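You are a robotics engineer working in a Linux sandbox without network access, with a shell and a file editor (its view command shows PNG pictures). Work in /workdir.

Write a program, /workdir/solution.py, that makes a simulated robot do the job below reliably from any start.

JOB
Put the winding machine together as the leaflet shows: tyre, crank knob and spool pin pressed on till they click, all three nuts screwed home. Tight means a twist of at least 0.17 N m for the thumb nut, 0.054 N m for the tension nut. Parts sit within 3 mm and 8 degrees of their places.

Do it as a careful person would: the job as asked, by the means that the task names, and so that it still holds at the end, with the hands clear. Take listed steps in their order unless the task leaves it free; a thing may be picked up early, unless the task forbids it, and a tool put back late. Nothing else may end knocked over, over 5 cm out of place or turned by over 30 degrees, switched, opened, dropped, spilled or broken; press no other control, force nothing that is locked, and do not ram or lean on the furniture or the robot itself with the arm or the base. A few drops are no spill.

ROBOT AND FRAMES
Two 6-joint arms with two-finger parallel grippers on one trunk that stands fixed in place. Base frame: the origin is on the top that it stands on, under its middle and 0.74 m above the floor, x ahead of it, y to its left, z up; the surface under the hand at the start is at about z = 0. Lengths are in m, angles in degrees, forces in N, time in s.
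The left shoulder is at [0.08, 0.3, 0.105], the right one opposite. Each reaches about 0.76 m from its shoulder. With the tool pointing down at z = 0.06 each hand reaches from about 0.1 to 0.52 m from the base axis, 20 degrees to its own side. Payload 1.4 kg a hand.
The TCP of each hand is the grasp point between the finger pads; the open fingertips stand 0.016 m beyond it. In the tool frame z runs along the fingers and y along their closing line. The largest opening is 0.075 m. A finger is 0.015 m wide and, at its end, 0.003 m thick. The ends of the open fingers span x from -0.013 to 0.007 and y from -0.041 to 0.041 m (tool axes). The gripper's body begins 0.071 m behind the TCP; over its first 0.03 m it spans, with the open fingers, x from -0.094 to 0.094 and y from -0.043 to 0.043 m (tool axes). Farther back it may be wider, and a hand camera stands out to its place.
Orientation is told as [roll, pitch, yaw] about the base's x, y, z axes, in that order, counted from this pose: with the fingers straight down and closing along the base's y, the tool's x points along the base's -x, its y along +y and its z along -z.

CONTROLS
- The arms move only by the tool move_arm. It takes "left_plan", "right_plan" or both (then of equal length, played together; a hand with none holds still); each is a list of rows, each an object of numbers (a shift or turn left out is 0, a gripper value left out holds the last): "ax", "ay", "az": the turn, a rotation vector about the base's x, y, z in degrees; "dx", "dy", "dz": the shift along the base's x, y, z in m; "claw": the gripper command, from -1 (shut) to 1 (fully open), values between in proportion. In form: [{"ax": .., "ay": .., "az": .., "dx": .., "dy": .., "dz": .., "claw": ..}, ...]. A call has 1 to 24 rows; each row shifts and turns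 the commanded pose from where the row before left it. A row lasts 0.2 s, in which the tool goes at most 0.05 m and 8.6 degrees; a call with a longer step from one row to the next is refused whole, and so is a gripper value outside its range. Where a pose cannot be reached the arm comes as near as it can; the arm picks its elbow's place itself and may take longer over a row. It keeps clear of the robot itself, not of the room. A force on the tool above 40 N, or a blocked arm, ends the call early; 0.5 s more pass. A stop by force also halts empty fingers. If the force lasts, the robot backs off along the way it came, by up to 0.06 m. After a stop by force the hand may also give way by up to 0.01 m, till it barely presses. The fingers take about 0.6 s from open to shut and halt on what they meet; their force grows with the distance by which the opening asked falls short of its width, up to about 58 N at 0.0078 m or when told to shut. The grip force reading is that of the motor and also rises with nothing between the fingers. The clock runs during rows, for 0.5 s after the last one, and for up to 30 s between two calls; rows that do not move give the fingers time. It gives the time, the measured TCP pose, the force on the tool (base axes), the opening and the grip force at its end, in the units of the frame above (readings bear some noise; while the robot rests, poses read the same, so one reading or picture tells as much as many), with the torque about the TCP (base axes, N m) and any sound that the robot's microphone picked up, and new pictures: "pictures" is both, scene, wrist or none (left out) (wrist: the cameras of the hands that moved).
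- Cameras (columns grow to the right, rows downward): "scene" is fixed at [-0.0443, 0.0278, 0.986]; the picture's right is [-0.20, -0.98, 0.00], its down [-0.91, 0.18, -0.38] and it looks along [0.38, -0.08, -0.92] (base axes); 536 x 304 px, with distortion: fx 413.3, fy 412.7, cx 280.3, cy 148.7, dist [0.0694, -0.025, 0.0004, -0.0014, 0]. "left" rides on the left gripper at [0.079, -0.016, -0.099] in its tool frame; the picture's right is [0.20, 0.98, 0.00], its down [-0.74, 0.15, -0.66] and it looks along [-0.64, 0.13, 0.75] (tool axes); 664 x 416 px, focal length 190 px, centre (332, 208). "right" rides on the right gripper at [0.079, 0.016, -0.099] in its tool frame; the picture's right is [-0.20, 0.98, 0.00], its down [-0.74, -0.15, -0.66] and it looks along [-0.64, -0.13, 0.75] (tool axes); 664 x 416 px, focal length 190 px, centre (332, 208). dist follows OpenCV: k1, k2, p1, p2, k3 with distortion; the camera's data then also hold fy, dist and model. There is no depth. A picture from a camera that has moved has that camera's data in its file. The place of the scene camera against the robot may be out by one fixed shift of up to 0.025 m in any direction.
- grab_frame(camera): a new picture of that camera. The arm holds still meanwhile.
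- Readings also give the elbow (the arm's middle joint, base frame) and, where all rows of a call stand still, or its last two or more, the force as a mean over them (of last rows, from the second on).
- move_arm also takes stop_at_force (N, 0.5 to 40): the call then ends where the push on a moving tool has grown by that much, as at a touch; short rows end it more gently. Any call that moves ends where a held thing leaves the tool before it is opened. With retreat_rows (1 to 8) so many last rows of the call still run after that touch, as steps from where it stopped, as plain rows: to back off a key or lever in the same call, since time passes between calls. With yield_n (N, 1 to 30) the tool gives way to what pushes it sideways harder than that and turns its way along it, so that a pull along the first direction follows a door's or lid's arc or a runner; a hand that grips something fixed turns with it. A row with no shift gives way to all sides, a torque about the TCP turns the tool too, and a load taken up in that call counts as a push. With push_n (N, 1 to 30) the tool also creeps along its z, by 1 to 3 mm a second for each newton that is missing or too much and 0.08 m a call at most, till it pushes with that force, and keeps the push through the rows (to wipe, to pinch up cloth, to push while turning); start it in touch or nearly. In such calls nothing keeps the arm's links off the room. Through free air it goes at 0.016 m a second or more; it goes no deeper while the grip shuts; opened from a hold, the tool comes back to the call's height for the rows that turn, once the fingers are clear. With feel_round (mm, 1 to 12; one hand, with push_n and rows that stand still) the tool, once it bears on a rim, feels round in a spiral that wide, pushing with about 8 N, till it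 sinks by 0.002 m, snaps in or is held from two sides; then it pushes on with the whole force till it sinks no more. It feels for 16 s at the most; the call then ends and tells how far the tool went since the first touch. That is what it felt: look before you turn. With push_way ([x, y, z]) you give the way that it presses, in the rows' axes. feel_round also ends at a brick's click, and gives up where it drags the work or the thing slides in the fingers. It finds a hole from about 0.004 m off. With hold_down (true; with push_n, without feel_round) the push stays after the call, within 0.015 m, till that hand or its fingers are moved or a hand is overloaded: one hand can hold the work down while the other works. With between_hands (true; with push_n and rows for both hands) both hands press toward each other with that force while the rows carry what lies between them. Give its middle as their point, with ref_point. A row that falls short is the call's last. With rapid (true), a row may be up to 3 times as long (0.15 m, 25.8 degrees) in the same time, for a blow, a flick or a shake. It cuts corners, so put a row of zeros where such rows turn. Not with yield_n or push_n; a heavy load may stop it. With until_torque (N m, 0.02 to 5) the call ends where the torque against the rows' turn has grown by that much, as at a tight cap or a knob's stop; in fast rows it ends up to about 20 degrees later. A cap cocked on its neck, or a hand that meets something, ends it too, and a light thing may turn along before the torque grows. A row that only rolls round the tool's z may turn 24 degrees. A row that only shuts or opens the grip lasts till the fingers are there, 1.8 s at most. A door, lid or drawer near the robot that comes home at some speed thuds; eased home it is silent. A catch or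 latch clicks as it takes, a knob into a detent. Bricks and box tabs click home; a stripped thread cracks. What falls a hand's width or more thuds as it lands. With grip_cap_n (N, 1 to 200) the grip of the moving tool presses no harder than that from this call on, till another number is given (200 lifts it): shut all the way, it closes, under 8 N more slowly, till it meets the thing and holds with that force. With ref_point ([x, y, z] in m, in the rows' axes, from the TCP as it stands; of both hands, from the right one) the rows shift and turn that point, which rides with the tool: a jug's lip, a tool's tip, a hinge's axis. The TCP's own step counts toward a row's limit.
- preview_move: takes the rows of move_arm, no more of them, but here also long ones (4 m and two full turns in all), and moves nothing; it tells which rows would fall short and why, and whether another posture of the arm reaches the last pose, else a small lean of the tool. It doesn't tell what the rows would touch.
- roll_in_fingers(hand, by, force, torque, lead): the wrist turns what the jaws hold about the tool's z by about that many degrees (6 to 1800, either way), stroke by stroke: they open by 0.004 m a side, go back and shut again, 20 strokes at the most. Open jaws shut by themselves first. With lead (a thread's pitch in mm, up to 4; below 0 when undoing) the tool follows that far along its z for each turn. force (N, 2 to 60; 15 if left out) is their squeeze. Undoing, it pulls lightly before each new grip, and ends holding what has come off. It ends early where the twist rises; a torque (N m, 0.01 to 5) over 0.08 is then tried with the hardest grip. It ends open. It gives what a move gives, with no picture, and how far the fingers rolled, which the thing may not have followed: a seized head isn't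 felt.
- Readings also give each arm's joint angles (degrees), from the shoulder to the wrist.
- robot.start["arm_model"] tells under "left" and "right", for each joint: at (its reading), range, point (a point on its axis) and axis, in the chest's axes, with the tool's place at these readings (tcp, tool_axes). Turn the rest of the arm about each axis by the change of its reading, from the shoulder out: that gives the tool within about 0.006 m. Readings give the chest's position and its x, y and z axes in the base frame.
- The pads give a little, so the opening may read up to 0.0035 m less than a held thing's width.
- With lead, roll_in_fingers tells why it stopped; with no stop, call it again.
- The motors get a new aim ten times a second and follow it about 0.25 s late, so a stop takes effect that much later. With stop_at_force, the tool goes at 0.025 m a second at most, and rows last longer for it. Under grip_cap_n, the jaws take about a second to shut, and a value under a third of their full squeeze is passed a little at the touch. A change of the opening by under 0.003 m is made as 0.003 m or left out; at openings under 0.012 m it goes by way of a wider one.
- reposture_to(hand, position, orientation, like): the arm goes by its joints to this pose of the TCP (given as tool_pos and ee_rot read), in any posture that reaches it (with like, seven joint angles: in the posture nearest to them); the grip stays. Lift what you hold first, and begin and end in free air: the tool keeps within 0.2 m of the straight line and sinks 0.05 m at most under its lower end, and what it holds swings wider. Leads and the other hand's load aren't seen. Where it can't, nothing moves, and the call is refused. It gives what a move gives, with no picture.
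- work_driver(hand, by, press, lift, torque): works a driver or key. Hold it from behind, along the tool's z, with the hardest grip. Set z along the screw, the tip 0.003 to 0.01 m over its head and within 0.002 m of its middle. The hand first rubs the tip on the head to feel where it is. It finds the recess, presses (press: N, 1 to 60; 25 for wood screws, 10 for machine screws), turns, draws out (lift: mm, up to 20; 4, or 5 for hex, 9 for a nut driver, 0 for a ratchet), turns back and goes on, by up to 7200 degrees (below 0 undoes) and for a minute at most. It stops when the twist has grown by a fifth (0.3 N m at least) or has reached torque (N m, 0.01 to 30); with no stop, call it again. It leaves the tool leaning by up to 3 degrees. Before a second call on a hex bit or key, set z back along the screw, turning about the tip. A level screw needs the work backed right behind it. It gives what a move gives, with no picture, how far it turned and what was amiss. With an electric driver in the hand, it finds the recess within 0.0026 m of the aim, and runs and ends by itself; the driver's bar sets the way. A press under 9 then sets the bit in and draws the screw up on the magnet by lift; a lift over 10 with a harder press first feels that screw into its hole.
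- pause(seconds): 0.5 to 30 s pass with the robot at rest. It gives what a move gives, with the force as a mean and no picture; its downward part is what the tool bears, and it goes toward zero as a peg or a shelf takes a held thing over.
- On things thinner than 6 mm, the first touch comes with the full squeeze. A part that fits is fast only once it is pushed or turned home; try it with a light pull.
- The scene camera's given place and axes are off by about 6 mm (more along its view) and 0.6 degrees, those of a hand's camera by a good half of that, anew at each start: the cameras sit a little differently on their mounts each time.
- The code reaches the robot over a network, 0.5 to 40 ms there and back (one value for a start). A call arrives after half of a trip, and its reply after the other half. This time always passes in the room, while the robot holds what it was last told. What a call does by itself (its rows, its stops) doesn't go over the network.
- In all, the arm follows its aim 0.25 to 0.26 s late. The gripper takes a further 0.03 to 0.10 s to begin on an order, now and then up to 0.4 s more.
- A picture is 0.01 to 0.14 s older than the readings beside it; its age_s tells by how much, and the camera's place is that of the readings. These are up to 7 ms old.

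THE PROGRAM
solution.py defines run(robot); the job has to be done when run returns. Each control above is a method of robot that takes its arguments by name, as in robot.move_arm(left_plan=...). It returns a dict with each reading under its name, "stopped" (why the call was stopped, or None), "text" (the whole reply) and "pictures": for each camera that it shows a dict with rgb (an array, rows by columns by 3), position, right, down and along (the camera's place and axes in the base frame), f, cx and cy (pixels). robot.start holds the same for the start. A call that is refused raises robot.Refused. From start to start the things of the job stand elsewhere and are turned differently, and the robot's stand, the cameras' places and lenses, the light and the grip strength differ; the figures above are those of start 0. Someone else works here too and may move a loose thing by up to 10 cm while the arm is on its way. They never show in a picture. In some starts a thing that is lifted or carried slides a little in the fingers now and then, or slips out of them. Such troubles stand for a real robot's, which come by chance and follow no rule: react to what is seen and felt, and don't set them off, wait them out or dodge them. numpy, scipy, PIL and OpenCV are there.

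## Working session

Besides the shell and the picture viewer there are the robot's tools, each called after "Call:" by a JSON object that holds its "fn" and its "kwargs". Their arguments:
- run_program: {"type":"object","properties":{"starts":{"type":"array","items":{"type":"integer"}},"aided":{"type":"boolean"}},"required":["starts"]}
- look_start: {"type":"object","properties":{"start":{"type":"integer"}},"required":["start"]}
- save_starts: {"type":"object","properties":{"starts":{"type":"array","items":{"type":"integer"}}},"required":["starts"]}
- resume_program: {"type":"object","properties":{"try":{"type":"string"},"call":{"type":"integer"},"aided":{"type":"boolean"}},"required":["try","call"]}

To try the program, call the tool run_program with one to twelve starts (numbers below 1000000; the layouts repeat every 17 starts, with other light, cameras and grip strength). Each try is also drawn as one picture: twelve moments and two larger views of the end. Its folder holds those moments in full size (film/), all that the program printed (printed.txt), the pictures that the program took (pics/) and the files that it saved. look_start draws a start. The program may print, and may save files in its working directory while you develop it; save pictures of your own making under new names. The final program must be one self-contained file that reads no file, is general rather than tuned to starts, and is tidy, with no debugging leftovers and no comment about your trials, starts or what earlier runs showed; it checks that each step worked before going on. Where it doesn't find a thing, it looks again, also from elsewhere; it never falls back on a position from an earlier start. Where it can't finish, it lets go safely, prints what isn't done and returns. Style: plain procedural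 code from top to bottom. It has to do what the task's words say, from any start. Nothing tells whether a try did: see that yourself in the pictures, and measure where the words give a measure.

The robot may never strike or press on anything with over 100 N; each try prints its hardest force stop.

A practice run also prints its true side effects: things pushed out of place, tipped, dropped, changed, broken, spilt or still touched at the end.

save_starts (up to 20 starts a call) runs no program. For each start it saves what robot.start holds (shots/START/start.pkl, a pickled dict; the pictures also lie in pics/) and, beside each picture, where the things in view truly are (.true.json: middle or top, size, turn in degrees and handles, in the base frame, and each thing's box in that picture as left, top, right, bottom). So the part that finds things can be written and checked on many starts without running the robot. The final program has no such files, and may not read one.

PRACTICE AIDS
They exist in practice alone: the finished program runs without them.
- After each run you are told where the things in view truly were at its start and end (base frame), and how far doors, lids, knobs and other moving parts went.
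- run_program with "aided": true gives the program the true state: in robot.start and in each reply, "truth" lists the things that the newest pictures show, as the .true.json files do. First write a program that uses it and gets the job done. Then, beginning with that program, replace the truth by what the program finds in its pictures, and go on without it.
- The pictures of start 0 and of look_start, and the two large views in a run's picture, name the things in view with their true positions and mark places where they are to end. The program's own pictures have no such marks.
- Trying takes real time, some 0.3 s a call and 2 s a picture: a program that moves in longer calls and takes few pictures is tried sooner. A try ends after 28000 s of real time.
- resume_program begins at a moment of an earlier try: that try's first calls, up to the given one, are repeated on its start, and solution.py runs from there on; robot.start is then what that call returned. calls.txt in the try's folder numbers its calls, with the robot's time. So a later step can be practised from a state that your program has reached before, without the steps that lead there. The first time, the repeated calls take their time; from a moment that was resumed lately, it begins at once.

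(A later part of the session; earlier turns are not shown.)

```bash
cd /workdir; cat src/p8*.py; cat solution.py; cat dev/harness.py dev/build.py
```

```text
TIP = 16.5
# Each grip's width, its height over the part's foot and its depth in the fingers (mm), and its force.
GRIPS = {'spindle': (11.9, 26, 8, 30), 'tyre': (25.7, 5.5, 3.5, 6), 'wheel': (17.7, 28, 10, 45), 'spacer': (15.3, 14, 6, 25),
         'bar': (30, 4, 3.5, 55), 'thumb nut': (23.8, 9.3, 5, 25), 'disc': (26, 3, 4, 25), 'tension nut': (21.2, 9.3, 5, 25),
         'crank': (19.2, 4.5, 3.5, 40), 'knob': (16.6, 19, 6, 50), 'spool pin': (19.8, 7, 5, 50), 'bobbin': (20, 6, 5.5, 15),
         'spool': (27.8, 8, 6.5, 20), 'shaft': (5.9, 26, 6, 30), 'crank pin': (6, 14.5, 4.5, 40)}
PRESS_FITS = ('knob', 'spool pin')
# For each nut, the twist (N m) to which it is tightened and the grip (N) for that.
TWISTS = {'thumb nut': (0.25, 40), 'tension nut': (0.09, 20)}
HAND_BLOCKS = [(-71, box(-95, 95, -44, 44)), (-62, box(-62, 20, -68, 68))]
HAND = shape(*[loft((-150, outline), (z, outline), step=200) for z, outline in HAND_BLOCKS])
HAND_CORNERS = np.array([(x, y, z) for front, outline in HAND_BLOCKS for x, y in outline for z in (front, -130)]) * MM
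FINGER_CORNERS = np.array([(x, y, z) for z, far, near, _, thick in FINGER_SECTIONS[1:] for x in (far, (far + near) / 2, near)
                           for y in (0, thick)]) * MM


def placed(*but):
    return [thing for thing in cell['things'] if thing['pose'] is not None and not any(thing is other for other in but)]


def solids(*but):
    """All that is known to stand on the table, as (body, pose)."""
    return [(BASE, cell['places'][-1])] + cell['trays'] + cell['stands'] + [(BODIES[thing['name']], thing['pose']) for thing in placed(*but)]


def outline_points(bodies):
    return np.vstack([carry(T, body['edges'][:, :3]) for body, T in bodies])


def clutter(place, *but):
    """Points on and under all that stands near a place."""
    points = outline_points(solids(*but))
    points = points[np.linalg.norm((points - place)[:, :2], axis=1) < 0.14]
    points = (points[:, None] - np.arange(0, 0.09, 0.005)[:, None] * Z).reshape(-1, 3)
    points = points[points[:, 2] > 2 * MM]
    return points[np.unique(np.round(points / (2 * MM)).astype(int) @ [1, 2000, 4000000], return_index=True)[1]]


def finger_points(tool, width):
    return np.vstack([carry(tool, (FINGER_CORNERS + Y * width / 2) * [1, side, 1]) for side in (1, -1)])


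def in_bounds(tool, width):
    """Whether the hand stays above the floor, off the robot's pole and, where it is low, close to the trays."""
    tips, corners = finger_points(tool, width), carry(tool, HAND_CORNERS)
    if (tips[:, 2] - floor_at(tips)).min() < 0 or (corners[:, 2] - floor_at(corners)).min() < 5 * MM:
        return False
    rims = outline_points(cell['trays'])
    beyond = corners[:, 0] - 0.4 * corners[:, 2] > rims[:, 0].max() + 0.035
    aside = (corners[:, 2] < 0.12) & ((corners[:, 1] > rims[:, 1].max() + 0.085) | (corners[:, 1] < rims[:, 1].min() - 0.15))
    return not (beyond | aside | (np.hypot(*corners[:, :2].T) < 0.06)).any()


def clearance(cloud, tool, width, opening):
    """How far (mm) the hand stays from the points while its fingers go between a width and an opening."""
    local = carry(inv(tool), cloud)
    high = local[local[:, 2] < -60 * MM]
    gap = abs(local[:, 1])
    local[:, 1] = np.where(gap < width / 2 + 1.5 * MM, gap - width / 2, np.maximum(1.5 * MM, gap - opening / 2))
    near = local[(local[:, 2] < 22 * MM) & (local[:, 1] < 30 * MM) & (abs(local[:, 0] + 25 * MM) < 40 * MM)]
    return -max(depth_in(FINGERS[1], near).max(initial=-1), depth_in(HAND, high).max(initial=-1) + 4 * MM) / MM


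def with_level_y(T):
    """The pose of a round part, spun about its axis so that its y is level."""
    return frame(T[:3, 3], turn(Z, np.degrees(np.arctan2(T[1, 2], T[0, 2]))) @ turn(Y, tilt_of(T)))


def grasps(arm, thing):
    """All the ways to hold a thing with the fingers more or less down, the cheapest first."""
    name, T = thing['name'], thing['pose']
    poses = [T] + [T @ frame(2 * middle_of(BODIES[name]), turn(Y, 180))] * int(name in REVERSIBLE and tilt_of(T) > 45)
    grips = ['shaft'] if name == 'spool pin' and tilt_of(T) > 30 else [name] + ['crank pin'] * (name == 'crank')
    ahead, ways = bearing_from(arm, T[:3, 3]), []
    for grip, pose in product(grips, poses if name in KEYED else map(with_level_y, poses)):
        _, height, bite, _ = GRIPS[grip]
        point = np.array([CRANK_THROW * (grip == 'crank pin'), 0, height]) * MM
        for spin, lean in product(range(0, 360, 180 if grip in KEYED else 15), range(-180, 180, 5)):
            spun = pose @ frame(R=turn(Z, spin))
            R = spun[:3, :3] @ turn(Y, -lean) @ DOWN
            slant, sideways = np.degrees(np.arccos(np.clip(-R[2, 2], -1, 1))), abs(np.degrees(np.arcsin(np.clip(R[2, 1], -1, 1))))
            roll = wrapped(np.degrees(np.arctan2(-R[0, 1], R[1, 1])) - ahead)
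            if slant < 47 and sideways < 35 and abs(roll) < 135:
                direct = lean == 0 and grip == name and tilt_of(pose) < 10
                cost = 1.5 * (not direct) + np.interp(abs(lean), (45, 55, 60), (0, 0.5, 2)) + slant / 80 + sideways / 20 + abs(roll) / 300
                ways += [dict(cost=cost + 0.4 * less, grip=grip, point=point, direct=direct, pose=pose if name in KEYED else spun, lean=lean,
                              tool=frame(carry(pose, point), R) @ frame((0, 0, (bite - less - TIP) * MM)))
                         for less in (0, 1, 2.2, 3.5) if bite - less > 2.2]
    return sorted(ways, key=lambda way: way['cost'])


def plan_grasp(arm, thing, seat):
    """The best way to take a thing, and whether it can go from there straight to its seat; None if there is no way."""
    name = thing['name']
    points = outline_points([(BODIES[name], thing['pose'])])
    above = (points[:, 2] - floor_at(points)).min()
    rise = np.clip(above - 7 * MM * (name in ON_STANDS and above > 3.5 * MM), -4 * MM, 4 * MM)
    around, best, most = clutter(points.mean(0), thing) + rise * Z, None, -np.inf
    for way in grasps(arm, thing):
        tool, width = way['tool'], GRIPS[way['grip']][0] * MM
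        if 4.5 - way['cost'] <= most:
            break
        if not in_bounds(raised(tool, -rise / MM), width + 8 * MM):
            continue
        cloud = np.vstack([around, points[abs(carry(inv(tool), points)[:, 1]) > width / 2 + 1.5 * MM]])
        room, opening = max((min(clearance(cloud, tool, width, width + 2 * gap * MM), gap / 2 + 1), width + 2 * gap * MM) for gap in (3, 4.5, 7))
        merit = room - way['cost'] - 3 * (room < 0.5) - 3 * (room < -0.6)
        if merit > most and room > -2.5 and reachable(arm, tool) and posture(arm, raised(tool, 20))[1] < 8:
            if way['direct'] and name in KEYED:
                way['direct'] = all(reachable(arm, raised(T @ inv(way['pose']) @ tool, 25)) for T in (seat, frame(seat[:3, 3], cell['places'][-1][:3, :3])))
                merit -= 1.45 * (not way['direct'])
            if merit > most:
                best, most = dict(way, opening=opening), merit
                best.update(room=room, rise=rise)  #D
    return best


def free_spots(arm, near):
    """Places within easy reach with room round them, the best first."""
    rims = outline_points(cell['trays'])
    spots = np.array([polar(arm, bearing, radius, 0) for bearing in range(-60, 31, 3) for radius in np.arange(0.23, 0.35, 0.015)])
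    spots = spots[(spots[:, 1] < rims[:, 1].max()) & (spots[:, 1] > rims[:, 1].min()) & (floor_at(spots) < DECK * MM)]
    spots[:, 2] = floor_at(spots)
    points = outline_points(solids())[::2, :2]
    room = np.array([np.linalg.norm(points - spot[:2], axis=1).min() for spot in spots])
    worth = np.minimum(room, 0.05) - 0.04 * np.linalg.norm(spots - near, axis=1) - 0.1 * abs(radius_from(arm, spots) - 0.28)
    chosen = []
    for spot in spots[np.argsort(-worth)][:120]:
        chosen += [spot] * all(np.linalg.norm(spot - other) > 0.03 for other in chosen)
    return chosen[:5]


def plan_rest(arm, thing):
    """Where to set the load down: upright if the hand can lean so far, else lying so that it can next time. Gives (pose, tool)."""
    name, held, width = thing['name'], thing['held'], arm['width']
    lying = 99 if name in ('spool pin', 'spindle') else 90
    spots = free_spots(arm, tool_now(arm)[:3, 3])
    for tilts in ((0, 4, -4, 8, -8, 12, -12), (lying, -lying)):
        best = -np.inf, None
        for spot in spots:
            cloud = clutter(spot)
            for tilt, roll in [(tilt, roll) for tilt in tilts for roll in range(-105, 106, 15)]:
                R = turn(Z, bearing_from(arm, spot) + roll) @ turn(Y, tilt)
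                pose = frame(spot, R) @ frame(-middle_of(BODIES[name]))
                points = outline_points([(BODIES[name], pose)])
                pose, points = raised(pose, (spot[2] - points[:, 2].min()) / MM), points + Z * (spot[2] - points[:, 2].min())
                tool = pose @ inv(held)
                awkward = abs(abs(roll) - 90) / 30 if name in KEYED else 3 * max(0, R[:2, 2] @ unit(spot[:2] - arm['points'][0][:2]) + 0.3)
                merit = 6 - awkward * (name in KEYED or abs(tilt) > 45) - abs(roll) / 200 - (abs(tilt) < 45) * abs(tilt) / 8
                if merit > best[0] and tool[2, 2] < -0.6 and in_bounds(raised(tool, 1.5), width + 12 * MM):
                    apart = np.linalg.norm(points[::8, None, :2] - cloud[::3, :2], axis=2).min(initial=1) / MM
                    room = min(6, clearance(cloud, tool, width, width + 14 * MM), apart - 6)
                    if room > 1 and merit + room - 6 > best[0] and reachable(arm, tool) and posture(arm, raised(tool, 25))[1] < 5:
                        best = merit + room - 6, (pose, tool)
            if best[0] > 4.4:
                break
        if best[1] is not None:
            return best[1]
    return None


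def tool_for(seat, held, yaw):
    """The tool's pose that puts a round load upright on a seat, the camera looking toward the yaw."""
    load = pointing((0, 0, 0), yaw) @ held
    return frame(seat[:3, 3], levelled(load)[:3, :3]) @ inv(held)


def plan_yaw(arm, thing, seat, lift, rolls=range(-90, 91, 10)):
    """The yaw at which the hand has most room at a seat, and sees it best; None if the seat is out of reach."""
    cloud, ahead = clutter(seat[:3, 3], thing), bearing_from(arm, seat[:3, 3])
    wide = cloud[np.linalg.norm((cloud - seat[:3, 3])[:, :2], axis=1) > arm['width'] / 2 + 2 * MM]
    others = solids(thing)
    worth = []
    for roll in rolls:
        tool = tool_for(seat, thing['held'], ahead + roll)
        eye, top = (raised(tool, lift) @ camera_on_tool(arm))[:3, 3], raised(seat, lift - 5)[:3, 3] + 12 * MM * unit(tool[:3, 0])
        screened = any(hidden(body, carry(inv(T), top[None]), carry(inv(T), eye))[0] for body, T in others)
        worth.append((min(clearance(wide, tool, arm['width'], arm['width'] + 10 * MM), 8) - abs(roll) / 60 - 3 * screened, ahead + roll))
    for _, yaw in sorted(worth, reverse=True):
        tool = tool_for(seat, thing['held'], yaw)
        if posture(arm, raised(tool, lift))[1] < 3 and reachable(arm, tool):
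            return yaw
    return None
import sys; sys.path.insert(0,'/workdir/dev')
from harness import *
import core; attach(core,1000)
from core import *
PLAN={0:[0,1,2,3,4,5],5:[3,4,5,6,7],9:[8,9,10,13,15],7:[2,11,12],8:[13,15,0,14],16:[3,4,5,6,7],2:[13,15,8,9,10],4:[2,11,12,10],1:[0,1,14],14:[0,1,2],3:[3,4,5,6],13:[2,11,12]}
done=set()
def over(arm,name):
    if name in done: return
    done.add(name); log('OVERTIGHTEN',name,'j6',np.degrees(arm['q'][5]))
    for k in range(3):
        set_jaws(arm,0,grip_cap_n=200)
        for i in range(8):
            r=roll_to(arm,np.degrees(arm['q'][5])-9,3)
            if np.degrees(arm['q'][5])<-100: break
        log('  ot',r['text'][-200:].replace('\n',' ')[:0])
        if np.degrees(arm['q'][5])<-100: break
def run(robot):
    s=which(robot.start); robot=Proxy(robot)
    if s in(5,9): core.over_tighten=over
    try:
        if s in(1,14):
            cell.update(robot=robot, places=[], trays=[], stands=[], things=[], arms={hand: new_arm(robot.start, hand) for hand in PARTS})
            take_readings(robot.start); get_ready()
        else: prestock(core,robot,s)
        log('READY',core.clock()); settle_base(); log('SETTLED',core.clock())
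        for k in PLAN[s]:
            steps=[STEPS[k]]; assemble(steps)
            if steps: log('FAILED',steps); hands_clear()
            if H['time']>480: break
        hands_clear(); look(cell['arms']['left']); log('END',core.clock())
    except Exception: log(traceback.format_exc())
    save(core)
import os; os.environ['OMP_NUM_THREADS']=os.environ['OPENBLAS_NUM_THREADS']='1'
import builtins,pickle,time,numpy as np,cv2,traceback,sys
cv2.setNumThreads(1)
np.set_printoptions(precision=1,suppress=True,linewidth=200)
H=dict(n=0,calls=0,truth={},time=0)
def log(*a):
    with open('log.txt','a') as f: builtins.print(*a,file=f)
def note_truth(r):
    T={}
    for t in r.get('truth') or []: T.setdefault(t['name'],[]).append(t)
    for k,v in T.items():
        old=[o for o in H['truth'].get(k,[]) if len(v)==1 and k in('spacer','thumb nut','tension disc') and np.linalg.norm(np.subtract(o['centre'],v[0]['centre']))>0.012]
        H['truth'][k]=v+old[:1]
    if T: H['last']=T
class Proxy:
    def __init__(s,robot): s.r=robot; s.Refused=robot.Refused; s.start=robot.start; note_truth(s.start)
    def __getattr__(s,name):
        f=getattr(s.r,name)
        def call(**kw):
            r=f(**kw)
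            if name=='preview_move': return r
            H['calls']+=1; note_truth(r)
            if name=='grab_frame': return r
            if 'time' not in r: log('  #%d'%H['calls'],name,r['text'][:300]); return r
            H['time']=r['time']
            hs=[h for h in('left','right') if h+'_plan' in kw or kw.get('hand')==h] or ['left','right']
            opt={k:v for k,v in kw.items() if not k.endswith('_plan') and k!='hand'}
            ex=[l for l in r['text'].split('\n') if l and not l.startswith(('time','left_','right_','chest','left joints','right joints','pictures','truth','truly'))]
            for h in hs:
                rows=kw.get(h+'_plan',[]); d=np.array([[w.get(k,0) for k in('dx','dy','dz')] for w in rows]).reshape(-1,3).sum(0)*1e3
                cl=[(w['claw']+1)*37.5 for w in rows if 'claw' in w]
                log('  #%d t%.1f %s %s n%d d%s%s %s-> p%s F%s T%s w%.1f g%.0f'%(H['calls'],r['time'],h[0],name if name!='move_arm' else '',len(rows),d,' c%.0f'%cl[-1] if cl else '',opt or '',np.array(r[h+'_tool_pos'])*1e3,np.array(r[h+'_force']).round().astype(int),r[h+'_ft_torque'],r[h+'_width']*1e3,r[h+'_gripper_force']),r['stopped'] or '',' | '.join(ex)[:500])
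            return r
        return call
def hook(core):
    "save every shot's picture and pose"
    core.print=log; orig=core.shot_from
    def shot_from(arm,picture):
        sh=orig(arm,picture); sh['n']=H['n']; os.makedirs('sh',exist_ok=True)
        cv2.imwrite('sh/%03d.png'%H['n'],picture['rgb'][...,::-1])
        pickle.dump(dict(hand=arm['hand'],q=sh['q'],tool=sh['tool'],pose=sh['pose'],width=arm['width'],truth=H.get('last'),base=list(core.cell.get('places',[])),call=H['calls'],time=H['time']),open('sh/%03d.pkl'%H['n'],'wb'))
        log('  shot %d %s'%(H['n'],arm['hand'][0])); H['n']+=1
        return sh
    core.shot_from=shot_from
def load_shot(core,d,n):
    m=pickle.load(open('%s/sh/%03d.pkl'%(d,n),'rb')); rgb=cv2.imread('%s/sh/%03d.png'%(d,n))[...,::-1].copy()
    return dict(core.develop(dict(rgb=rgb,f=190.5,cx=332,cy=208)),**{**m,'hand':core.finger_frames(m['tool'],m['width'])+[(core.PALM,m['tool'])]},side=m['hand'],n=n)
def which(start):
    for s in range(17):
        d=pickle.load(open('/workdir/shots/%d/start.pkl'%s,'rb'))
        if np.allclose(d['left_tool_pos']+d['right_tool_pos'],list(start['left_tool_pos'])+list(start['right_tool_pos']),atol=4e-4): return s
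def preload(core,robot,s):
    "offline calibration of a start; gives truth->own frame"
    arms,places,Tb=pickle.load(open('/workdir/tmp/cal%d.pkl'%s,'rb'))
    core.cell.update(robot=robot,arms=arms,places=places); core.take_readings(robot.start)
    for a in arms.values(): a['sightings']=a['sightings'][::2]
    H['M']=places[0]@core.inv(Tb); H['core']=core
def true(name,k=0):
    t=H['truth'][name][k]; return H['core'].carry(H['M'],np.array(t['centre']))
def rel(name):
    "truth of things in the base's frame"
    c=H['core']; b=H['truth']['winding machine base'][0]; Tb=c.frame(np.r_[b['centre'][:2],0],c.turn(c.Z,b['yaw']))
    return [(c.carry(c.inv(Tb),np.array(t['centre']))*1e3,'yaw',(t['yaw']-b['yaw']+180)%360-180,'tilt',t['tilt'],t['foot_top_z']) for t in H['last'].get(name,[])]
def preload2(core,robot,s):
    "start-up calibration saved by runs 013-015"
    import glob
    arms,places,truth=pickle.load(open(sorted(glob.glob('/workdir/runs/01[345]_start%d'%s))[-1]+'/cell.pkl','rb'))
    core.cell.update(robot=robot,arms=arms,places=places); core.take_readings(robot.start)
    for a in arms.values(): a['aim']=a['reading']
    b=truth['winding machine base'][0]; H['truth']={**truth,**H['truth']}
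    H['M']=places[0]@core.inv(core.frame(np.r_[b['centre'][:2],0],core.turn(core.Z,b['yaw']))); H['core']=core
def watchdog(seconds):
    import signal,threading
    def die():
        log('WATCHDOG'); 
        for f in sys._current_frames().values(): log(''.join(traceback.format_stack(f)[-6:]))
        os._exit(3)
    t=threading.Timer(seconds,die); t.daemon=True; t.start()
TN={'spindle':'winder spindle','tyre':'rubber tyre','wheel':'drive wheel','bar':'bearing bar','disc':'tension disc','crank':'crank arm','knob':'crank knob','bobbin':'steel bobbin','spool':'winder spool'}
def check(name,onbase=False):
    c=H.get('core'); L=(H.get('last') or {}).get(TN.get(name,name),[]); b=H['truth'].get('winding machine base')
    if not L or not b or c is None or not c.cell['places']: return 'true?'
    Tb=c.frame(np.r_[b[0]['centre'][:2],0],c.turn(c.Z,b[0]['yaw']))
    if onbase: return 'true '+' '.join('%s y%d t%d z%s'%((c.carry(c.inv(Tb),np.array(t['centre']))*1e3)[:2].round(),(t['yaw']-b[0]['yaw']+180)%360-180,t['tilt'],[round(z*1e3) for z in t['foot_top_z']]) for t in L)
    if 'M' not in H: H['M']=c.cell['places'][-1]@c.inv(Tb)
    return 'true '+' '.join('%s t%d'%((c.carry(H['M'],np.array(t['centre']))*1e3).round(),t['tilt']) for t in L)
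def attach(core,seconds):
    watchdog(seconds); hook(core); core.check=check; H['core']=core; core.over_tighten=lambda *a: None; t0=time.time()
    import resource
    core.clock=lambda: 'sim %.0f real %.0f cpu %.0f rss %.0f'%(H['time'],time.time()-t0,time.process_time(),resource.getrusage(0).ru_maxrss/1e3)
def prestock(core,robot,s):
    "calibration and survey results saved earlier"
    preload2(core,robot,s); c=core; res=pickle.load(open('/workdir/tmp/scan%d.pkl'%s,'rb')); c.cell.update(trays=[res[h][0] for h in res],stands=[],things=[])
    for h,(tr,th) in res.items():
        A=c.cell['arms'][h]; A['load']=None; names=list(c.PARTS[h])
        for t in th: c.cell['things'].append(c.new_thing(t['name'],A,t['pose'])); names.remove(t['name'])
        c.cell['things']+=[c.new_thing(n,A,None) for n in names]
def save(core,name='cell'):
    pickle.dump({k:v for k,v in core.cell.items() if k not in('robot','reply','options')},open(name+'.pkl','wb'))
import glob
def text(): return '\n\n'.join(open(f).read() for f in sorted(glob.glob('/workdir/src/p*.py')))
if __name__=='__main__': open('/workdir/dev/core.py','w').write(text())
```

```bash
cd /workdir; cat src/p9*.py
```

```text
NUDGES = [(0, 0), (0, 0), (1.2, 0), (-1.2, 0), (0, 1.2), (0, -1.2), (2.5, 0), (-2.5, 0)]
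WIGGLE = [dict(dx=x * MM, dy=y * MM) for x, y in ((2, 0), (-2, 2), (-2, -2), (2, -2), (2, 2), (-2, 2), (-2, -2), (2, -2), (0, 2))] + still(3)


def go(arm, T, **options):
    """Goes to a pose, on the way above all that stands on the table."""
    hang = 0
    for tool in (tool_now(arm), T):
        load = [(BODIES[thing['name']], tool @ thing['held']) for thing in [arm['load']] if thing]
        hang = max(hang, tool[2, 3] - outline_points([(HAND, tool)] + finger_frames(tool, 0.04) + load)[:, 2].min())
    return travel(arm, T, outline_points(solids())[:, 2].max() + 12 * MM + hang, **options)


def use(arm):
    """Takes the other arm out of this one's way."""
    for other in cell['arms'].values():
        if other is not arm and np.linalg.norm(tool_now(other)[:3, 3] - parking(other)[:3, 3]) > 0.02:
            go(other, parking(other))


def parking(arm):
    return pointing(polar(arm, 20, 0.22, 0.16), 20 * arm['side'])


def facing(arm):
    """The yaw toward which the hand's camera looks."""
    return yaw_of(tool_now(arm) @ frame(R=DOWN))


def two_views(arm, place):
    """Shots of a place from two sides."""
    radius, bearing = radius_from(arm, place), bearing_from(arm, place)
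    points = outline_points(solids())
    spot = polar(arm, arm['side'] * bearing, np.clip(radius, 0.18, 0.4), 0)
    spot[2] = max(55 * MM, points[np.linalg.norm((points - spot)[:, :2], axis=1) < 0.075, 2].max(initial=0) + 12 * MM) + TIP * MM
    first = np.sign(arm['q'][5] + 1e-9) * (45 if radius > 0.16 else 70)
    go(arm, pointing(spot, bearing + first), width=0.06)
    shots = [look(arm)]
    glide(arm, [pointing(spot, bearing - first)])
    return shots + [look(arm)]


def rivals(option, thing):
    """The other things that are thought to lie at an option's place."""
    return [other for other in placed(thing) if np.linalg.norm((option['place'] - place_of(other['name'], other['pose']))[:2]) < 11 * MM]


def ranked(options, thing, shots):
    """The options, the best first: not where another thing shows better, and less so where a grasp has failed."""
    kept = []
    for option in options:
        near = nearest_shots(shots, option['place'], 2)
        if not any(other['fitted'] or other['name'] == thing['name'] or examine(near, other['name'], other['pose'])[0] > option['merit']
                   for other in rivals(option, thing)):
            failures = sum(np.linalg.norm(option['place'] - place) < 10 * MM for place in thing['tried'])
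            kept.append(dict(option, merit=option['merit'] * 0.75 ** failures))
    return sorted(kept, key=lambda option: -option['merit'])


def refresh(shots, thing):
    """Refits the tray and the loose things next to a thing."""
    place, soft = place_of(thing['name'], thing['pose']), softened(shots)
    for k, (body, T) in enumerate(cell['trays']):
        if by_rim((body, T), place):
            T = search([(shot, body, np.eye(4), shot['hand']) for shot in soft], [T], grid(8, 8, 0, 1))[0]
            views = [(shot, body, np.eye(4), shot['hand']) for shot in shots]
            cell['trays'][k] = body, settle(views, T, spread_of((1.5, 1.5, 0), (0, 0, 0.5)), (1.5, 1))[0]
    for other in placed(thing):
        if not other['fitted'] and np.linalg.norm(place_of(other['name'], other['pose']) - place) < 0.06:
            T, merit = search([(shot, BODIES[other['name']], np.eye(4), shot['hand']) for shot in soft], [other['pose']], grid(8, 8, 0, 1))
            other['pose'] = T if merit > 0.15 else other['pose']


def close_look(arm, thing, rough, least):
    """Looks for a thing round a rough pose and notes where it lies. Gives the shots, or None if it isn't there."""
    name = thing['name']
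    place = place_of(name, rough)
    shots = two_views(arm, place)
    views = [(shot, BODIES[name], np.eye(4), shot['hand']) for shot in softened(shots)]
    merit, T = examine(shots, name, search(views, [rough], grid(12, 12, 2, 2))[0])
    options = [dict(merit=merit, pose=T, place=place_of(name, T))]
    if merit < 0.6 or tilt_of(T) > 1:
        options += sightings_of(shots, tiles_round(shots, place, (0, 0)), name, FALLEN_TILTS if thing['fell'] else USUAL_TILTS.get(name), 2)
    options = ranked(options, thing, shots)
    print('LOOK', name, [(round(float(o['merit']), 2), (o['place'] * 1e3).round(1), round(tilt_of(o['pose']))) for o in options[:2]], check(name))  #D
    if not options or options[0]['merit'] < least:
        return None
    for other in rivals(options[0], thing):
        other['pose'] = None
    thing['pose'] = options[0]['pose']
    refresh(shots, thing)
    return shots


def seek(arm, thing, shots, tilts):
    """The likeliest poses of a thing on an arm's side of the table, each at another place."""
    name, roughs = thing['name'], []
    options = ranked(sightings_of(shots, tiles_round(shots, np.r_[0.28, 0.22 * arm['side'], 0], (240, 300)), name, tilts, 8), thing, shots)
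    print('SEEK', name, tilts, [(round(float(o['merit']), 2), (o['place'] * 1e3).round()) for o in options[:4]], check(name))  #D
    for option in options:
        fresh = all(np.linalg.norm(option['place'] - place_of(name, rough)) > 25 * MM for rough in roughs)
        roughs += [option['pose']] * int(fresh and option['merit'] > max(0.15, 0.6 * options[0]['merit']))
    return roughs[:3]


def locate(thing):
    """Finds a thing where it was last seen, else on its side of the table, else on the other. Gives (arm, shots), or None."""
    own, other = sorted(cell['arms'].values(), key=lambda arm: arm is not thing['arm'])
    usual = FALLEN_TILTS if thing['fell'] else USUAL_TILTS.get(thing['name'])
    for viewer, tilts, least in ((None, None, 0.3), (own, usual, 0.33), (other, usual, 0.33), (own, FALLEN_TILTS, 0.22)):
        roughs = [] if thing['pose'] is None else [thing['pose']]
        if viewer is not None:
            thing.update(pose=None, fell=tilts == FALLEN_TILTS)
            use(viewer)
            roughs = seek(viewer, thing, survey(viewer), tilts)
        for rough in roughs:
            place = place_of(thing['name'], rough)
            arm = own if radius_from(own, place) < max(0.47, radius_from(other, place)) else other
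            use(arm)
            shots = close_look(arm, thing, rough, least)
            if shots:
                return arm, shots
    return None


def watch_load(arm, shot, shift):
    """Refits how the load sits in the fingers, given how far (mm) it may have shifted; False if it is gone."""
    thing, axes = arm['load'], shot['tool'][:3, :3]
    T, turned = shot['tool'] @ thing['held'], np.kron(np.eye(2), axes)
    views = [(shot, BODIES[thing['name']], np.eye(4), shot['hand'])]
    shifts = np.vstack([grid(4, 0.5, 0, 0.5), grid(0, 0.5, 6, 0.5)] if shift[2] > shift[0] else [grid(4, 1, 0, 0.5)]) @ axes.T
    guess, merit = search(views, [T], shifts)
    if merit < 0.45:
        pads = carry(shot['tool'], 10 * MM * Z)
        tipped, better = search(views, [nudged(T, np.r_[0, 0, 0, np.radians(angle) * axes[:, 1]], pads) for angle in range(-40, 41, 4)], shifts)
        if better > 1.25 * merit:
            T, guess, merit = tipped, tipped, better
    spread = turned @ spread_of(shift, (0.7, 2, 2 if thing['name'] in KEYED else 0.01)) @ turned.T
    T, _, found = settle(views, T, spread, (1.5, 1, 1, 1), guess)
    if found > 0.33:
        thing['held'] = inv(shot['tool']) @ T
    print('  HELD merit %.2f found %.2f' % (merit, found), (inv(shot['tool']) @ T)[:3, 3] * 1e3, 'axis', np.degrees((inv(shot['tool']) @ T)[:2, 2]))  #D
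    return holding(arm)


def holding(arm):
    """Whether the fingers still hold their load; if not, it is to be looked for below them."""
    thing = arm['load']
    if thing and abs(arm['width'] - thing['width']) > 2.5 * MM + 0.1 * thing['width']:
        print('LOST', thing['name'], arm['width'], check(thing['name']))  #D
        thing.update(pose=frame(tool_now(arm)[:3, 3] * [1, 1, 0]), fell=True)
        arm['load'] = None
    return arm['load'] is not None


def pick(arm, thing, way, shots):
    """Takes a thing in the planned way and lifts it; False if that fails."""
    name, (width, _, _, squeeze) = thing['name'], GRIPS[way['grip']]
    body, grip = BODIES[name], inv(way['pose']) @ way['tool']
    tips = finger_points(way['tool'], way['opening'])[:, 2].min()
    hover = np.clip((outline_points([(body, way['pose'])])[:, 2].max() - tips) / MM + 10, 20, 45)
    go(arm, raised(way['tool'], hover), width=max(way['opening'] + 10 * MM, 0.045))
    shots = shots + [look(arm)]
    views = [(shot, body, np.eye(4), shot['hand']) for shot in shots]
    loose = 0.01 if tilt_of(way['pose']) < 1 else 3
    pose = settle(views, way['pose'], spread_of(1.5, (loose, loose, 3 if name in KEYED else loose)), (2, 1.5, 1), wobble=spread_of(0.4, 0.15))[0]
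    pose = settle(views[-1:], pose, spread_of((1.5, 1.5, 0.2), 0.01), (1.5, 1))[0]
    merit = likeness(shots[-1:], name, pose)
    print('PICK', name, 'merit %.2f' % merit, (pose - way['pose'])[:3, 3] * 1e3, {k: round(float(v) * (1e3 if k in ('rise', 'opening') else 1), 1) for k, v in way.items() if k not in ('tool', 'pose', 'grip', 'point')}, 'yaw', round(yaw_of(way['tool'] @ frame(R=DOWN))))  #D
    if merit < 0.12:
        return False
    tool = pose @ grip
    glide(arm, [raised(tool, hover - 6)], width=way['opening'])
    glide(arm, [raised(tool, 4)], 0.012)
    arrive(arm, tool, tries=3)
    miss = twist_between(tool, tool_now(arm))[:3] / MM
    print('  miss', miss)  #D
    if np.linalg.norm(miss) < 4:
        set_jaws(arm, 0, grip_cap_n=squeeze)
    if abs(arm['width'] - width * MM) > 2 * MM + 0.06 * width * MM:
        set_jaws(arm, way['opening'])
        ease_off(arm)
        go_up(arm, 25)
        return False
    held = inv(tool_now(arm)) @ pose
    held[1, 3] -= carry(held, way['point'])[1]
    if name in ON_STANDS and outline_points([(body, pose)])[:, 2].min() > 9.5 * MM:
        cell['stands'].append((body, raised(pose, -6 * (name == 'bar'))))
    thing.update(pose=None, held=held, width=arm['width'], tried=[])
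    arm['load'] = thing
    go_up(arm, 22)
    return holding(arm) and watch_load(arm, look(arm), (2, 0.5, 0.5))


def let_go(arm, gap):
    """Takes the push off the load and opens the fingers by a gap (mm)."""
    thing = arm['load']
    thing['pose'], arm['load'] = tool_now(arm) @ thing['held'], None
    ease_off(arm)
    set_jaws(arm, arm['width'] + gap * MM)


def set_down(arm):
    """Sets the load down on a free spot."""
    thing = arm['load']
    pose, tool = plan_rest(arm, thing) or (None, None)
    print('REST', None if pose is None else (pose[:3, 3] * 1e3, tilt_of(pose), tool[2, :3]))  #D
    if pose is None:
        spot = free_spots(arm, tool_now(arm)[:3, 3])[0]
        tool = pointing(spot + 45 * MM * Z, bearing_from(arm, spot))
    go(arm, raised(tool, 20))
    if holding(arm):
        glide(arm, [raised(tool, 5)], 0.012)
        push(arm, 3, still(18 if pose is None else 7))
        thing['fell'] = pose is None
        let_go(arm, 14)
        go_up(arm, 35)


def fetch(thing, seat):
    """Gets a thing upright into a hand, standing it up or turning it first if need be. Gives the arm, or None."""
    for _ in range(9):
        arm, shots = locate(thing) or (None, None)
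        if arm is None:
            return None
        place, way = place_of(thing['name'], thing['pose']), plan_grasp(arm, thing, seat)
        if way is None or not pick(arm, thing, way, shots):
            print('NOT PICKED', thing['name'], way is None)  #D
            thing['tried'].append(place)
        elif way['direct'] and abs(thing['held'][0, 2]) < 0.12 and radius_from(arm, seat[:3, 3]) < 0.48:
            return arm
        else:
            set_down(arm)
    return None


def base_in(shot, screens=()):
    """The base's pose as a shot shows it; None if it isn't about where it was."""
    base = cell['places'][-1]
    views = [(shot, BASE, np.eye(4), shot['hand'] + list(screens) + fitted_bodies())]
    spread = spread_of((3, 3, 1.5), (0.4, 0.4, 1))
    pose, _, found = settle(views, base, spread, guess=search(views, [base], grid(5, 5, 0, 1))[0])
    if found < 0.45:
        spread = spread_of((10, 10, 1.5), (0.4, 0.4, 5))
        rough = settle([(green_only(shot), DECK_TOP, *views[0][2:])], base, spread, (20, 14, 10, 6, 3, 2))[0]
        pose, _, found = max((pose, None, found), settle(views, base, spread, guess=rough), key=lambda fit: fit[2])
    print('  base found %.2f' % found, twist_between(base, pose) * [1e3, 1e3, 1e3, 57, 57, 57])  #D
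    if found < 0.33:
        return None
    if np.linalg.norm(twist_between(base, pose) * [1, 1, 0, 0, 0, 0.1]) > 3 * MM:
        move_base(pose)
    return pose


def follow_crank(shot, base, knob):
    """Moves the knob's seat to where a shot shows the crank's pin."""
    crank = next(thing for thing in placed() if thing['name'] == 'crank')
    T = base @ inv(cell['places'][-1]) @ crank['pose']
    views = [(shot, BODIES['crank'], np.eye(4), shot['hand'] + [(BODIES['knob'], shot['tool'] @ knob['held'])])]
    T, merit = search(views, [T @ frame(R=turn(Z, yaw)) for yaw in range(-30, 31, 2)], grid(0.6, 0.6, 1.2))
    T, _, found = settle(views, T, spread_of((0.4, 0.4, 0.6), (1, 1, 2)), (1.5, 1, 1))
    print('  crank merit %.2f found %.2f yaw %.1f' % (merit, found, yaw_of(inv(base) @ T)), carry(inv(base) @ T, np.r_[CRANK_THROW, 0, 19] * MM) * 1e3, check('crank', True))  #D
    if found > 0.25:
        crank['pose'] = cell['places'][-1] @ inv(base) @ T
        knob['seat'][:2, 3] = carry(inv(base) @ T, np.r_[CRANK_THROW, 0, 19] * MM)[:2]


def height_over(arm, seat):
    """How far (mm) the load's foot is above a seat."""
    return ((tool_now(arm) @ arm['load']['held'])[2, 3] - seat[2, 3]) / MM


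def work_down(arm, seat, entry, low):
    """Pushes the load down from over its post's top (mm over the seat) to below a height, wiggling or pressing it where it sticks."""
    push(arm, 5, still((entry - low) / 2.2 + 8))
    if holding(arm) and arm['load']['name'] in PRESS_FITS:
        clicks = cell['clicks']
        for force, options in ((22, {}), (28, dict(feel_round=3))):
            if holding(arm) and cell['clicks'] == clicks:
                push(arm, force, still(12), **options)
                print('  PRESS', force, height_over(arm, seat), cell['clicks'] - clicks)  #D
    elif holding(arm) and low < height_over(arm, seat) < entry - 3.5:
        print('  wiggle at', height_over(arm, seat))  #D
        push(arm, 6, WIGGLE)
    return holding(arm) and height_over(arm, seat) < low


def lower_on(arm, entry, low):
    """Brings the load over its seat, and down its post from one height over that seat (mm) to below another.

    Gives the seat as last seen, or None."""
    thing, yaw = arm['load'], None
    name = thing['name']

    def aim():
        return seat @ inv(thing['held']) if name in KEYED else tool_for(seat, thing['held'], yaw)

    for attempt, nudge in enumerate(NUDGES):
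        if yaw is None:
            seat = cell['places'][-1] @ thing['seat']
            yaw = 0 if name in KEYED else plan_yaw(arm, thing, seat, entry + 3)
            if yaw is None:
                return None
            go(arm, raised(aim(), entry + 11))
        if not holding(arm):
            return None
        arrive(arm, raised(aim(), entry + 4), 2.5 * MM, 2)
        shot = look(arm)
        if not watch_load(arm, shot, (1.5, 0.4, 0.7) if attempt else (0.7, 0.4, 1.5)) or abs(thing['held'][0, 2]) > 0.15:
            return None
        base = base_in(shot, [(BODIES[name], shot['tool'] @ thing['held'])])
        if base is None:
            yaw = None
            if not find_base(arm):
                return None
            continue
        if name == 'knob':
            follow_crank(shot, base, thing)
        seat = frame((base @ thing['seat'])[:3, 3], turn(Z, yaw_of(base @ thing['seat'])))
        goal = aim() @ frame(np.r_[nudge, 0] * MM)
        arrive(arm, raised(goal, entry + 3), 0.8 * MM, 5)
        print('TRY', name, nudge, 'start', twist_between(raised(goal, entry + 3), tool_now(arm)) * [1e3, 1e3, 1e3, 57, 57, 57])  #D
        down = work_down(arm, seat, entry, low)
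        if not holding(arm):
            return None
        print('  pushed to %.1f (want < %.1f of %.1f)' % (height_over(arm, seat), low, entry), twist_between(goal, tool_now(arm)) * [1e3, 1e3, 1e3, 57, 57, 57])  #D
        if down and height_over(arm, seat) > (2 if name in TWISTS else -7):
            return seat
        height = height_over(arm, seat)
        ease_off(arm)
        go_up(arm, entry + 7 - height)
    return None


def height_seen(arm, thing):
    """Looks how far (mm) above its seat a thing sits on the base, and notes its pose; None if it isn't there."""
    body, thing['pose'] = BODIES[thing['name']], cell['places'][-1] @ thing['seat']
    for attempt in range(3):
        if attempt:
            go(arm, pointing(thing['pose'][:3, 3] * [1, 1, 0] + 0.115 * Z, bearing_from(arm, thing['pose'][:3, 3]) + 100 * attempt - 150), width=0.06)
        shot = look(arm)
        base = base_in(shot, [(body, cell['places'][-1] @ thing['seat'])])
        if base is not None:
            seat = base @ thing['seat']
            poses = [seat @ frame(R=turn(Z, yaw)) for yaw in (range(-16, 17, 2) if thing['name'] == 'crank' else [0])]
            T, merit = search([(shot, body, np.eye(4), shot['hand'] + fitted_bodies())], poses, grid(0.8, 0.8, 9, 0.4) + 6 * MM * Z)
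            print('SEEN', thing['name'], 'merit %.2f' % merit, (T - seat)[:3, 3] * 1e3, check(thing['name'], True))  #D
            if merit > 0.2:
                thing['pose'] = cell['places'][-1] @ inv(base) @ T
                return (T - seat)[2, 3] / MM
    return None
```

```bash
cd /workdir; cat src/pa*.py
```

```text
PARTS = {'left': ['spindle', 'tyre', 'disc', 'disc', 'tension nut', 'knob', 'spool pin', 'bobbin', 'spool'],
         'right': ['wheel', 'spacer', 'spacer', 'bar', 'thumb nut', 'thumb nut', 'crank']}
KNOB_POST = POSTS['wheel'][0] + CRANK_THROW, POSTS['wheel'][1]
BAR_MIDDLE = np.mean([POSTS['first'], POSTS['second']], 0)
# In the leaflet's order: the part, its place on the base, the heights (mm) of its seat and of the top of its post,
# and how near (mm) to its seat it has to get before it is let go, pressed or turned.
STEPS = [('spindle', POSTS['spindle'], 13.6, 29.2, 4), ('tyre', POSTS['spindle'], 15.6, 60, 14), ('wheel', POSTS['wheel'], 13.6, 29.2, 3),
         ('spacer', POSTS['first'], 13.6, 53, 5), ('spacer', POSTS['second'], 13.6, 53, 5), ('bar', BAR_MIDDLE, 33.6, 60, 3),
         ('thumb nut', POSTS['first'], 41.6, 53, 8.8), ('thumb nut', POSTS['second'], 41.6, 53, 8.8),
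         ('disc', POSTS['tension'], 21.6, 44.6, 4), ('disc', POSTS['tension'], 27.6, 44.6, 4), ('tension nut', POSTS['tension'], 33.6, 44.6, 8.6),
         ('crank', POSTS['wheel'], 49.6, 60, 3), ('knob', KNOB_POST, 58.6, 68.6, 4), ('spool pin', POSTS['stub'], 13.6, 21.2, 3.5),
         ('bobbin', POSTS['spindle'], 45.6, 60, 4), ('spool', POSTS['stub'], 25.6, 70.6, 6)]
# For pressing a part from above: the opening of the fingers, and the height (mm) over its foot at which they bear on it.
PRESS_SPOTS = {'tyre': (17.5, 10), 'knob': (0, 27.4), 'spool pin': (11, 11.7)}
STROKE = 110
FOOT_SPREAD = 0.095


def reach_to_spare(T):
    """By how much (m) the arms outreach the worst of the seats, with the base at T."""
    spare = []
    for name, post, _, entry, _ in STEPS:
        place = carry(T, np.r_[post, 0] * MM)
        height = entry + 5 + GRIPS[name][1] - GRIPS[name][2] + TIP
        arm = cell['arms']['left' if name in PARTS['left'] else 'right']
        spare += [np.interp(height, (30, 80, 100, 120), (0.46, 0.43, 0.4, 0.37)) - radius_from(arm, place), np.linalg.norm(place) - 0.14]
    return min(spare)


def dragged(base, post, way):
    """The poses that the base goes through as one of its posts is dragged some way."""
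    poses = [base]
    for _ in range(6):
        lever = cross(Z, poses[-1][:3, :3] @ np.r_[post, 0] * MM) / FOOT_SPREAD
        pull = way / 6 - lever * (lever @ way / 6) / (1 + lever @ lever)
        poses.append(nudged(poses[-1], np.r_[pull, 0, 0, lever @ pull / FOOT_SPREAD]))
    return poses


def plan_drag(base):
    """The short, free drag that best brings all seats within reach, as (post, way); None if none helps."""
    points = outline_points(solids()[1:])[::2]
    drags = [(POSTS[name], way) for name in ('first', 'second', 'spindle', 'wheel') for way in grid(165, 120, 0, 15) if way[0] < 0.05]
    paths = [dragged(base, *drag) for drag in drags]
    gains = np.array([min(reach_to_spare(path[-1]), 0.025) - reach_to_spare(base) for path in paths])
    costs = [np.linalg.norm(twist_between(base, path[-1]) * [0.5, 1, 0, 0, 0, 0.06]) / 8 for path in paths]
    for k in np.argsort(costs - gains):
        gaps = [(abs(carry(inv(pose), points)[:, :2]) - np.array(DECK_OUTLINE[2]) * MM).max(1).min() for pose in paths[k]]
        ends = np.array([carry(paths[k][end], np.r_[drags[k][0], 0] * MM) for end in (0, -1)])
        in_reach = min(radius_from(arm, ends).max() for arm in cell['arms'].values()) < 0.44 and np.linalg.norm(ends[1]) > 0.17
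        if gains[k] > 5 * MM and in_reach and min(gaps) >= min(gaps[0] - MM, 14 * MM):
            print('DRAG', drags[k][0], drags[k][1] * 1e3, twist_between(base, paths[k][-1]) * [1e3, 1e3, 1e3, 57, 57, 57], 'spare', reach_to_spare(base) * 1e3, reach_to_spare(paths[k][-1]) * 1e3, min(gaps) * 1e3)  #D
            return drags[k]
    return None


def drag_base(post, way):
    """Takes the base by a post and drags that post some way."""
    base, spot = cell['places'][-1], np.r_[post, DECK + 4 + TIP] * MM
    path, start = dragged(base, post, way), carry(base, spot)
    arm = min(cell['arms'].values(), key=lambda arm: radius_from(arm, np.array([start, start + way])).max())
    yaw = bearing_from(arm, start)
    use(arm)
    go(arm, raised(pointing(start, yaw), 45), width=0.035)
    seen = base_in(look(arm))
    if seen is not None:
        glide(arm, [raised(pointing(carry(seen, spot), yaw), 4)], 0.015)
        arrive(arm, pointing(carry(seen, spot), yaw), 1.5 * MM)
        set_jaws(arm, 0, grip_cap_n=200)
        lag, goal = twist_between(arm['reading'], arm['aim']), tool_now(arm)[:3, 3] + way
        for _ in range(5):
            left = (goal - tool_now(arm)[:3, 3]) * [1, 1, 0]
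            if np.linalg.norm(left) < 4 * MM or not 3 * MM < arm['width'] < 8 * MM:
                break
            count = int(np.linalg.norm(left) / (8 * MM)) + 1
            send(arm, [dict(dx=left[0] / count, dy=left[1] / count)] * count)
        # The soft arm trails its command by centimetres: take that back before letting go.
        back = (lag - twist_between(arm['reading'], arm['aim']))[:3]
        send(arm, [dict(zip(ROW_KEYS, (back / 6).tolist()))] * 6)
        set_jaws(arm, 0.035)
        go_up(arm, 50)
        move_base(path[-1])
    found = find_base(arm)
    print('SLID', twist_between(path[-1], cell['places'][-1]) * [1e3, 1e3, 1e3, 57, 57, 57], reach_to_spare(cell['places'][-1]) * 1e3)  #D
    learn_arm(arm, CALIBRATION_STATIONS[1:3])
    return found


def settle_base():
    """Slides the base to where both arms reach their seats; False if it is lost from sight."""
    for _ in range(4):
        drag = plan_drag(cell['places'][-1]) if reach_to_spare(cell['places'][-1]) < 15 * MM else None
        if drag is None:
            break
        if not drag_base(*drag):
            return False
    return True


def press_on_top(arm, seat, name):
    """Presses a part down with the fingertips, harder till it clicks."""
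    (opening, top), clicks = PRESS_SPOTS[name], cell['clicks']
    above = pointing(seat[:3, 3] + (top + 9 + TIP) * MM * Z, facing(arm))
    glide(arm, [above], 0.012)
    arrive(arm, above, 2 * MM)
    set_jaws(arm, opening * MM, grip_cap_n=10)
    arrive(arm, above)
    for force in (5, 22, 30):
        if cell['clicks'] == clicks:
            push(arm, force, still(10))
            print('  PRESS', force, (tool_now(arm)[2, 3] - seat[2, 3]) / MM - TIP - top, cell['clicks'] - clicks)  #D
    ease_off(arm)
    go_up(arm, 8)
    set_jaws(arm, 0.035)


def screw_home(arm, seat, name):
    """Turns a nut down its thread in quick, light strokes and then in a slow, firm one; True once it takes its twist."""
    (width, height, bite, _), (twist, squeeze) = GRIPS[name], TWISTS[name]
    place, seated = seat[:3, 3] + (height - bite + TIP + 1) * MM * Z, False
    for _ in range(24):
        roll_to(arm, STROKE, width=(width + 8) * MM)
        arrive(arm, pointing(place, facing(arm)), 2 * MM, 2)
        set_jaws(arm, 0, grip_cap_n=squeeze if seated else 12)
        if abs(arm['width'] - width * MM) > 2.5 * MM:
            break
        if not seated:
            seated = bool(roll_to(arm, -STROKE, until_torque=0.07)['stopped'])
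        elif roll_to(arm, STROKE - 70, 3, until_torque=twist)['stopped']:
            over_tighten(arm, name)  #D
            set_jaws(arm, (width + 8) * MM)
            return True
        else:
            seated = False
    set_jaws(arm, (width + 8) * MM)
    return False


def seat_again(arm, seat, thing):
    """Takes a loose part where it has stuck and wiggles it down."""
    opening = arm['width']
    glide(arm, [raised(tool_for(seat, thing['held'], facing(arm)), (thing['pose'] - seat)[2, 3] / MM + 2)], 0.012)
    set_jaws(arm, 0, grip_cap_n=GRIPS[thing['name']][3])
    push(arm, 8, WIGGLE)
    ease_off(arm)
    set_jaws(arm, opening)


def square_yaw(arm):
    """How the wheel's square stands on the base, in degrees."""
    wheel = next(other for other in placed() if other['name'] == 'wheel')
    square = shape(loft((35.6, box(-4.5, 4.5, -4.5, 4.5)), (44.5, box(-4.5, 4.5, -4.5, 4.5)), (46, box(-3.5, 3.5, -3.5, 3.5)), step=0.8))
    yaws, merits = np.arange(-45, 45, 3), 0
    use(arm)
    for shot in two_views(arm, wheel['pose'][:3, 3]):
        base = base_in(shot)
        axis = (cell['places'][-1] if base is None else base) @ wheel['seat']
        merits += np.array([search([(shot, square, np.eye(4), shot['hand'])], [axis @ frame(R=turn(Z, yaw))], grid(1.2, 1.2, 0.4, 0.4))[1] for yaw in yaws])
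    print('SQUARE', yaws[merits.argmax()], merits.max(), merits.min(), check('wheel', True))  #D
    return yaws[merits.argmax()]


def install(thing, post, height, top, low):
    """Fetches a thing and fits it to the base; True once it is fast and seen to sit there."""
    name = thing['name']
    for _ in range(4):
        yaw = square_yaw(thing['arm']) if name == 'crank' else 0
        thing['seat'] = frame(np.r_[post, height] * MM, turn(Z, yaw))
        arm = fetch(thing, cell['places'][-1] @ thing['seat'])
        if arm is None:
            return False
        clicks = cell['clicks']
        seat = lower_on(arm, top - height, low)
        if seat is None:
            if arm['load']:
                set_down(arm)
            continue
        if name == 'crank':
            ease_off(arm)
            glide(arm, [nudged(tool_now(arm), np.r_[0, 0, 0, 0, 0, -np.radians(yaw)], seat[:3, 3])])
            thing['seat'][:3, :3] = np.eye(3)
        if name in TWISTS:
            ease_off(arm)
            roll_to(arm, -STROKE, until_torque=0.07)
        let_go(arm, 8)
        for attempt in range(3):
            if name in PRESS_SPOTS and cell['clicks'] == clicks:
                press_on_top(arm, seat, name)
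            elif attempt and name not in TWISTS:
                seat_again(arm, seat, thing)
            fast = screw_home(arm, seat, name) if name in TWISTS else name not in PRESS_SPOTS or cell['clicks'] > clicks
            go_up(arm, 22)
            above = height_seen(arm, thing)
            if above is None and not (fast and (name in TWISTS or name in PRESS_SPOTS)):
                break
            if fast and (above or 0) < 2.2:
                thing['fitted'] = True
                return True
        else:
            return False
        thing['fell'] = True
    return False


def new_thing(name, arm, pose):
    return dict(name=name, arm=arm, pose=pose, fitted=False, fell=False, tried=[])


def take_stock(arm):
    """Finds the tray and the parts on an arm's side."""
    use(arm)
    shots, names = survey(arm), list(PARTS[arm['hand']])
    tray = find_tray(shots, arm['side'])
    cell['trays'] += [tray] if tray else []
    middle = np.r_[0.28, tray[1][1, 3] if tray else 0.25 * arm['side'], 0]
    print('TRAY', None if tray is None else (tray[1][:3, 3] * 1e3, yaw_of(tray[1]), tray[0]['edges'][:, :2].max(0) * 1e3))  #D
    for option in identify(shots, tiles_round(shots, middle, (240, 180)), names):
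        cell['things'].append(new_thing(option['name'], arm, option['pose']))
        names.remove(option['name'])
        print('STOCK', option['name'], round(option['merit'], 2), (option['place'] * 1e3).round(), round(tilt_of(option['pose'])))  #D
    cell['things'] += [new_thing(name, arm, None) for name in names]


def get_ready():
    """Learns the arms, and finds the base and the parts; False if the base isn't found."""
    arms = list(cell['arms'].values())
    for arm in arms:
        measure_mount(arm, shot_from(arm, cell['robot'].start['pictures'][arm['hand']]))
    for arm in arms:
        found = find_base(arm)
        travel(arm, parking(arm))
        if found:
            break
    else:
        return False
    for arm in arms:
        use(arm)
        learn_arm(arm, CALIBRATION_STATIONS)
    for arm in arms[::-1]:
        take_stock(arm)
    return True


def assemble(steps):
    """Fits the parts in order, taking each step off the list once it is done."""
    while steps:
        name, *seat = steps[0]
        loose = [thing for thing in cell['things'] if thing['name'] == name and not thing['fitted']]
        print('=====', name, clock())  #D
        if not install(min(loose, key=lambda thing: thing['pose'] is None), *seat):
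            return
        steps.pop(0)


def hands_clear():
    """Sets down what is still held, and parks both arms with open hands."""
    for arm in sorted(cell['arms'].values(), key=lambda arm: -radius_from(arm, tool_now(arm)[:3, 3])):
        if holding(arm):
            set_down(arm)
        ease_off(arm)
        set_jaws(arm, min(arm['width'] + 10 * MM, 0.075))
        travel(arm, parking(arm), 0.125)


def run(robot):
    cv2.setNumThreads(1)
    cell.update(robot=robot, places=[], trays=[], stands=[], things=[], arms={hand: new_arm(robot.start, hand) for hand in PARTS})
    take_readings(robot.start)
    steps = list(STEPS)
    try:
        if get_ready() and settle_base():
            assemble(steps)
    except robot.Refused as refusal:
        print('A move was refused:', refusal)
    hands_clear()
    print('Not done: ' + ', '.join(step[0] for step in steps) if steps else 'The winding machine is together.')
```

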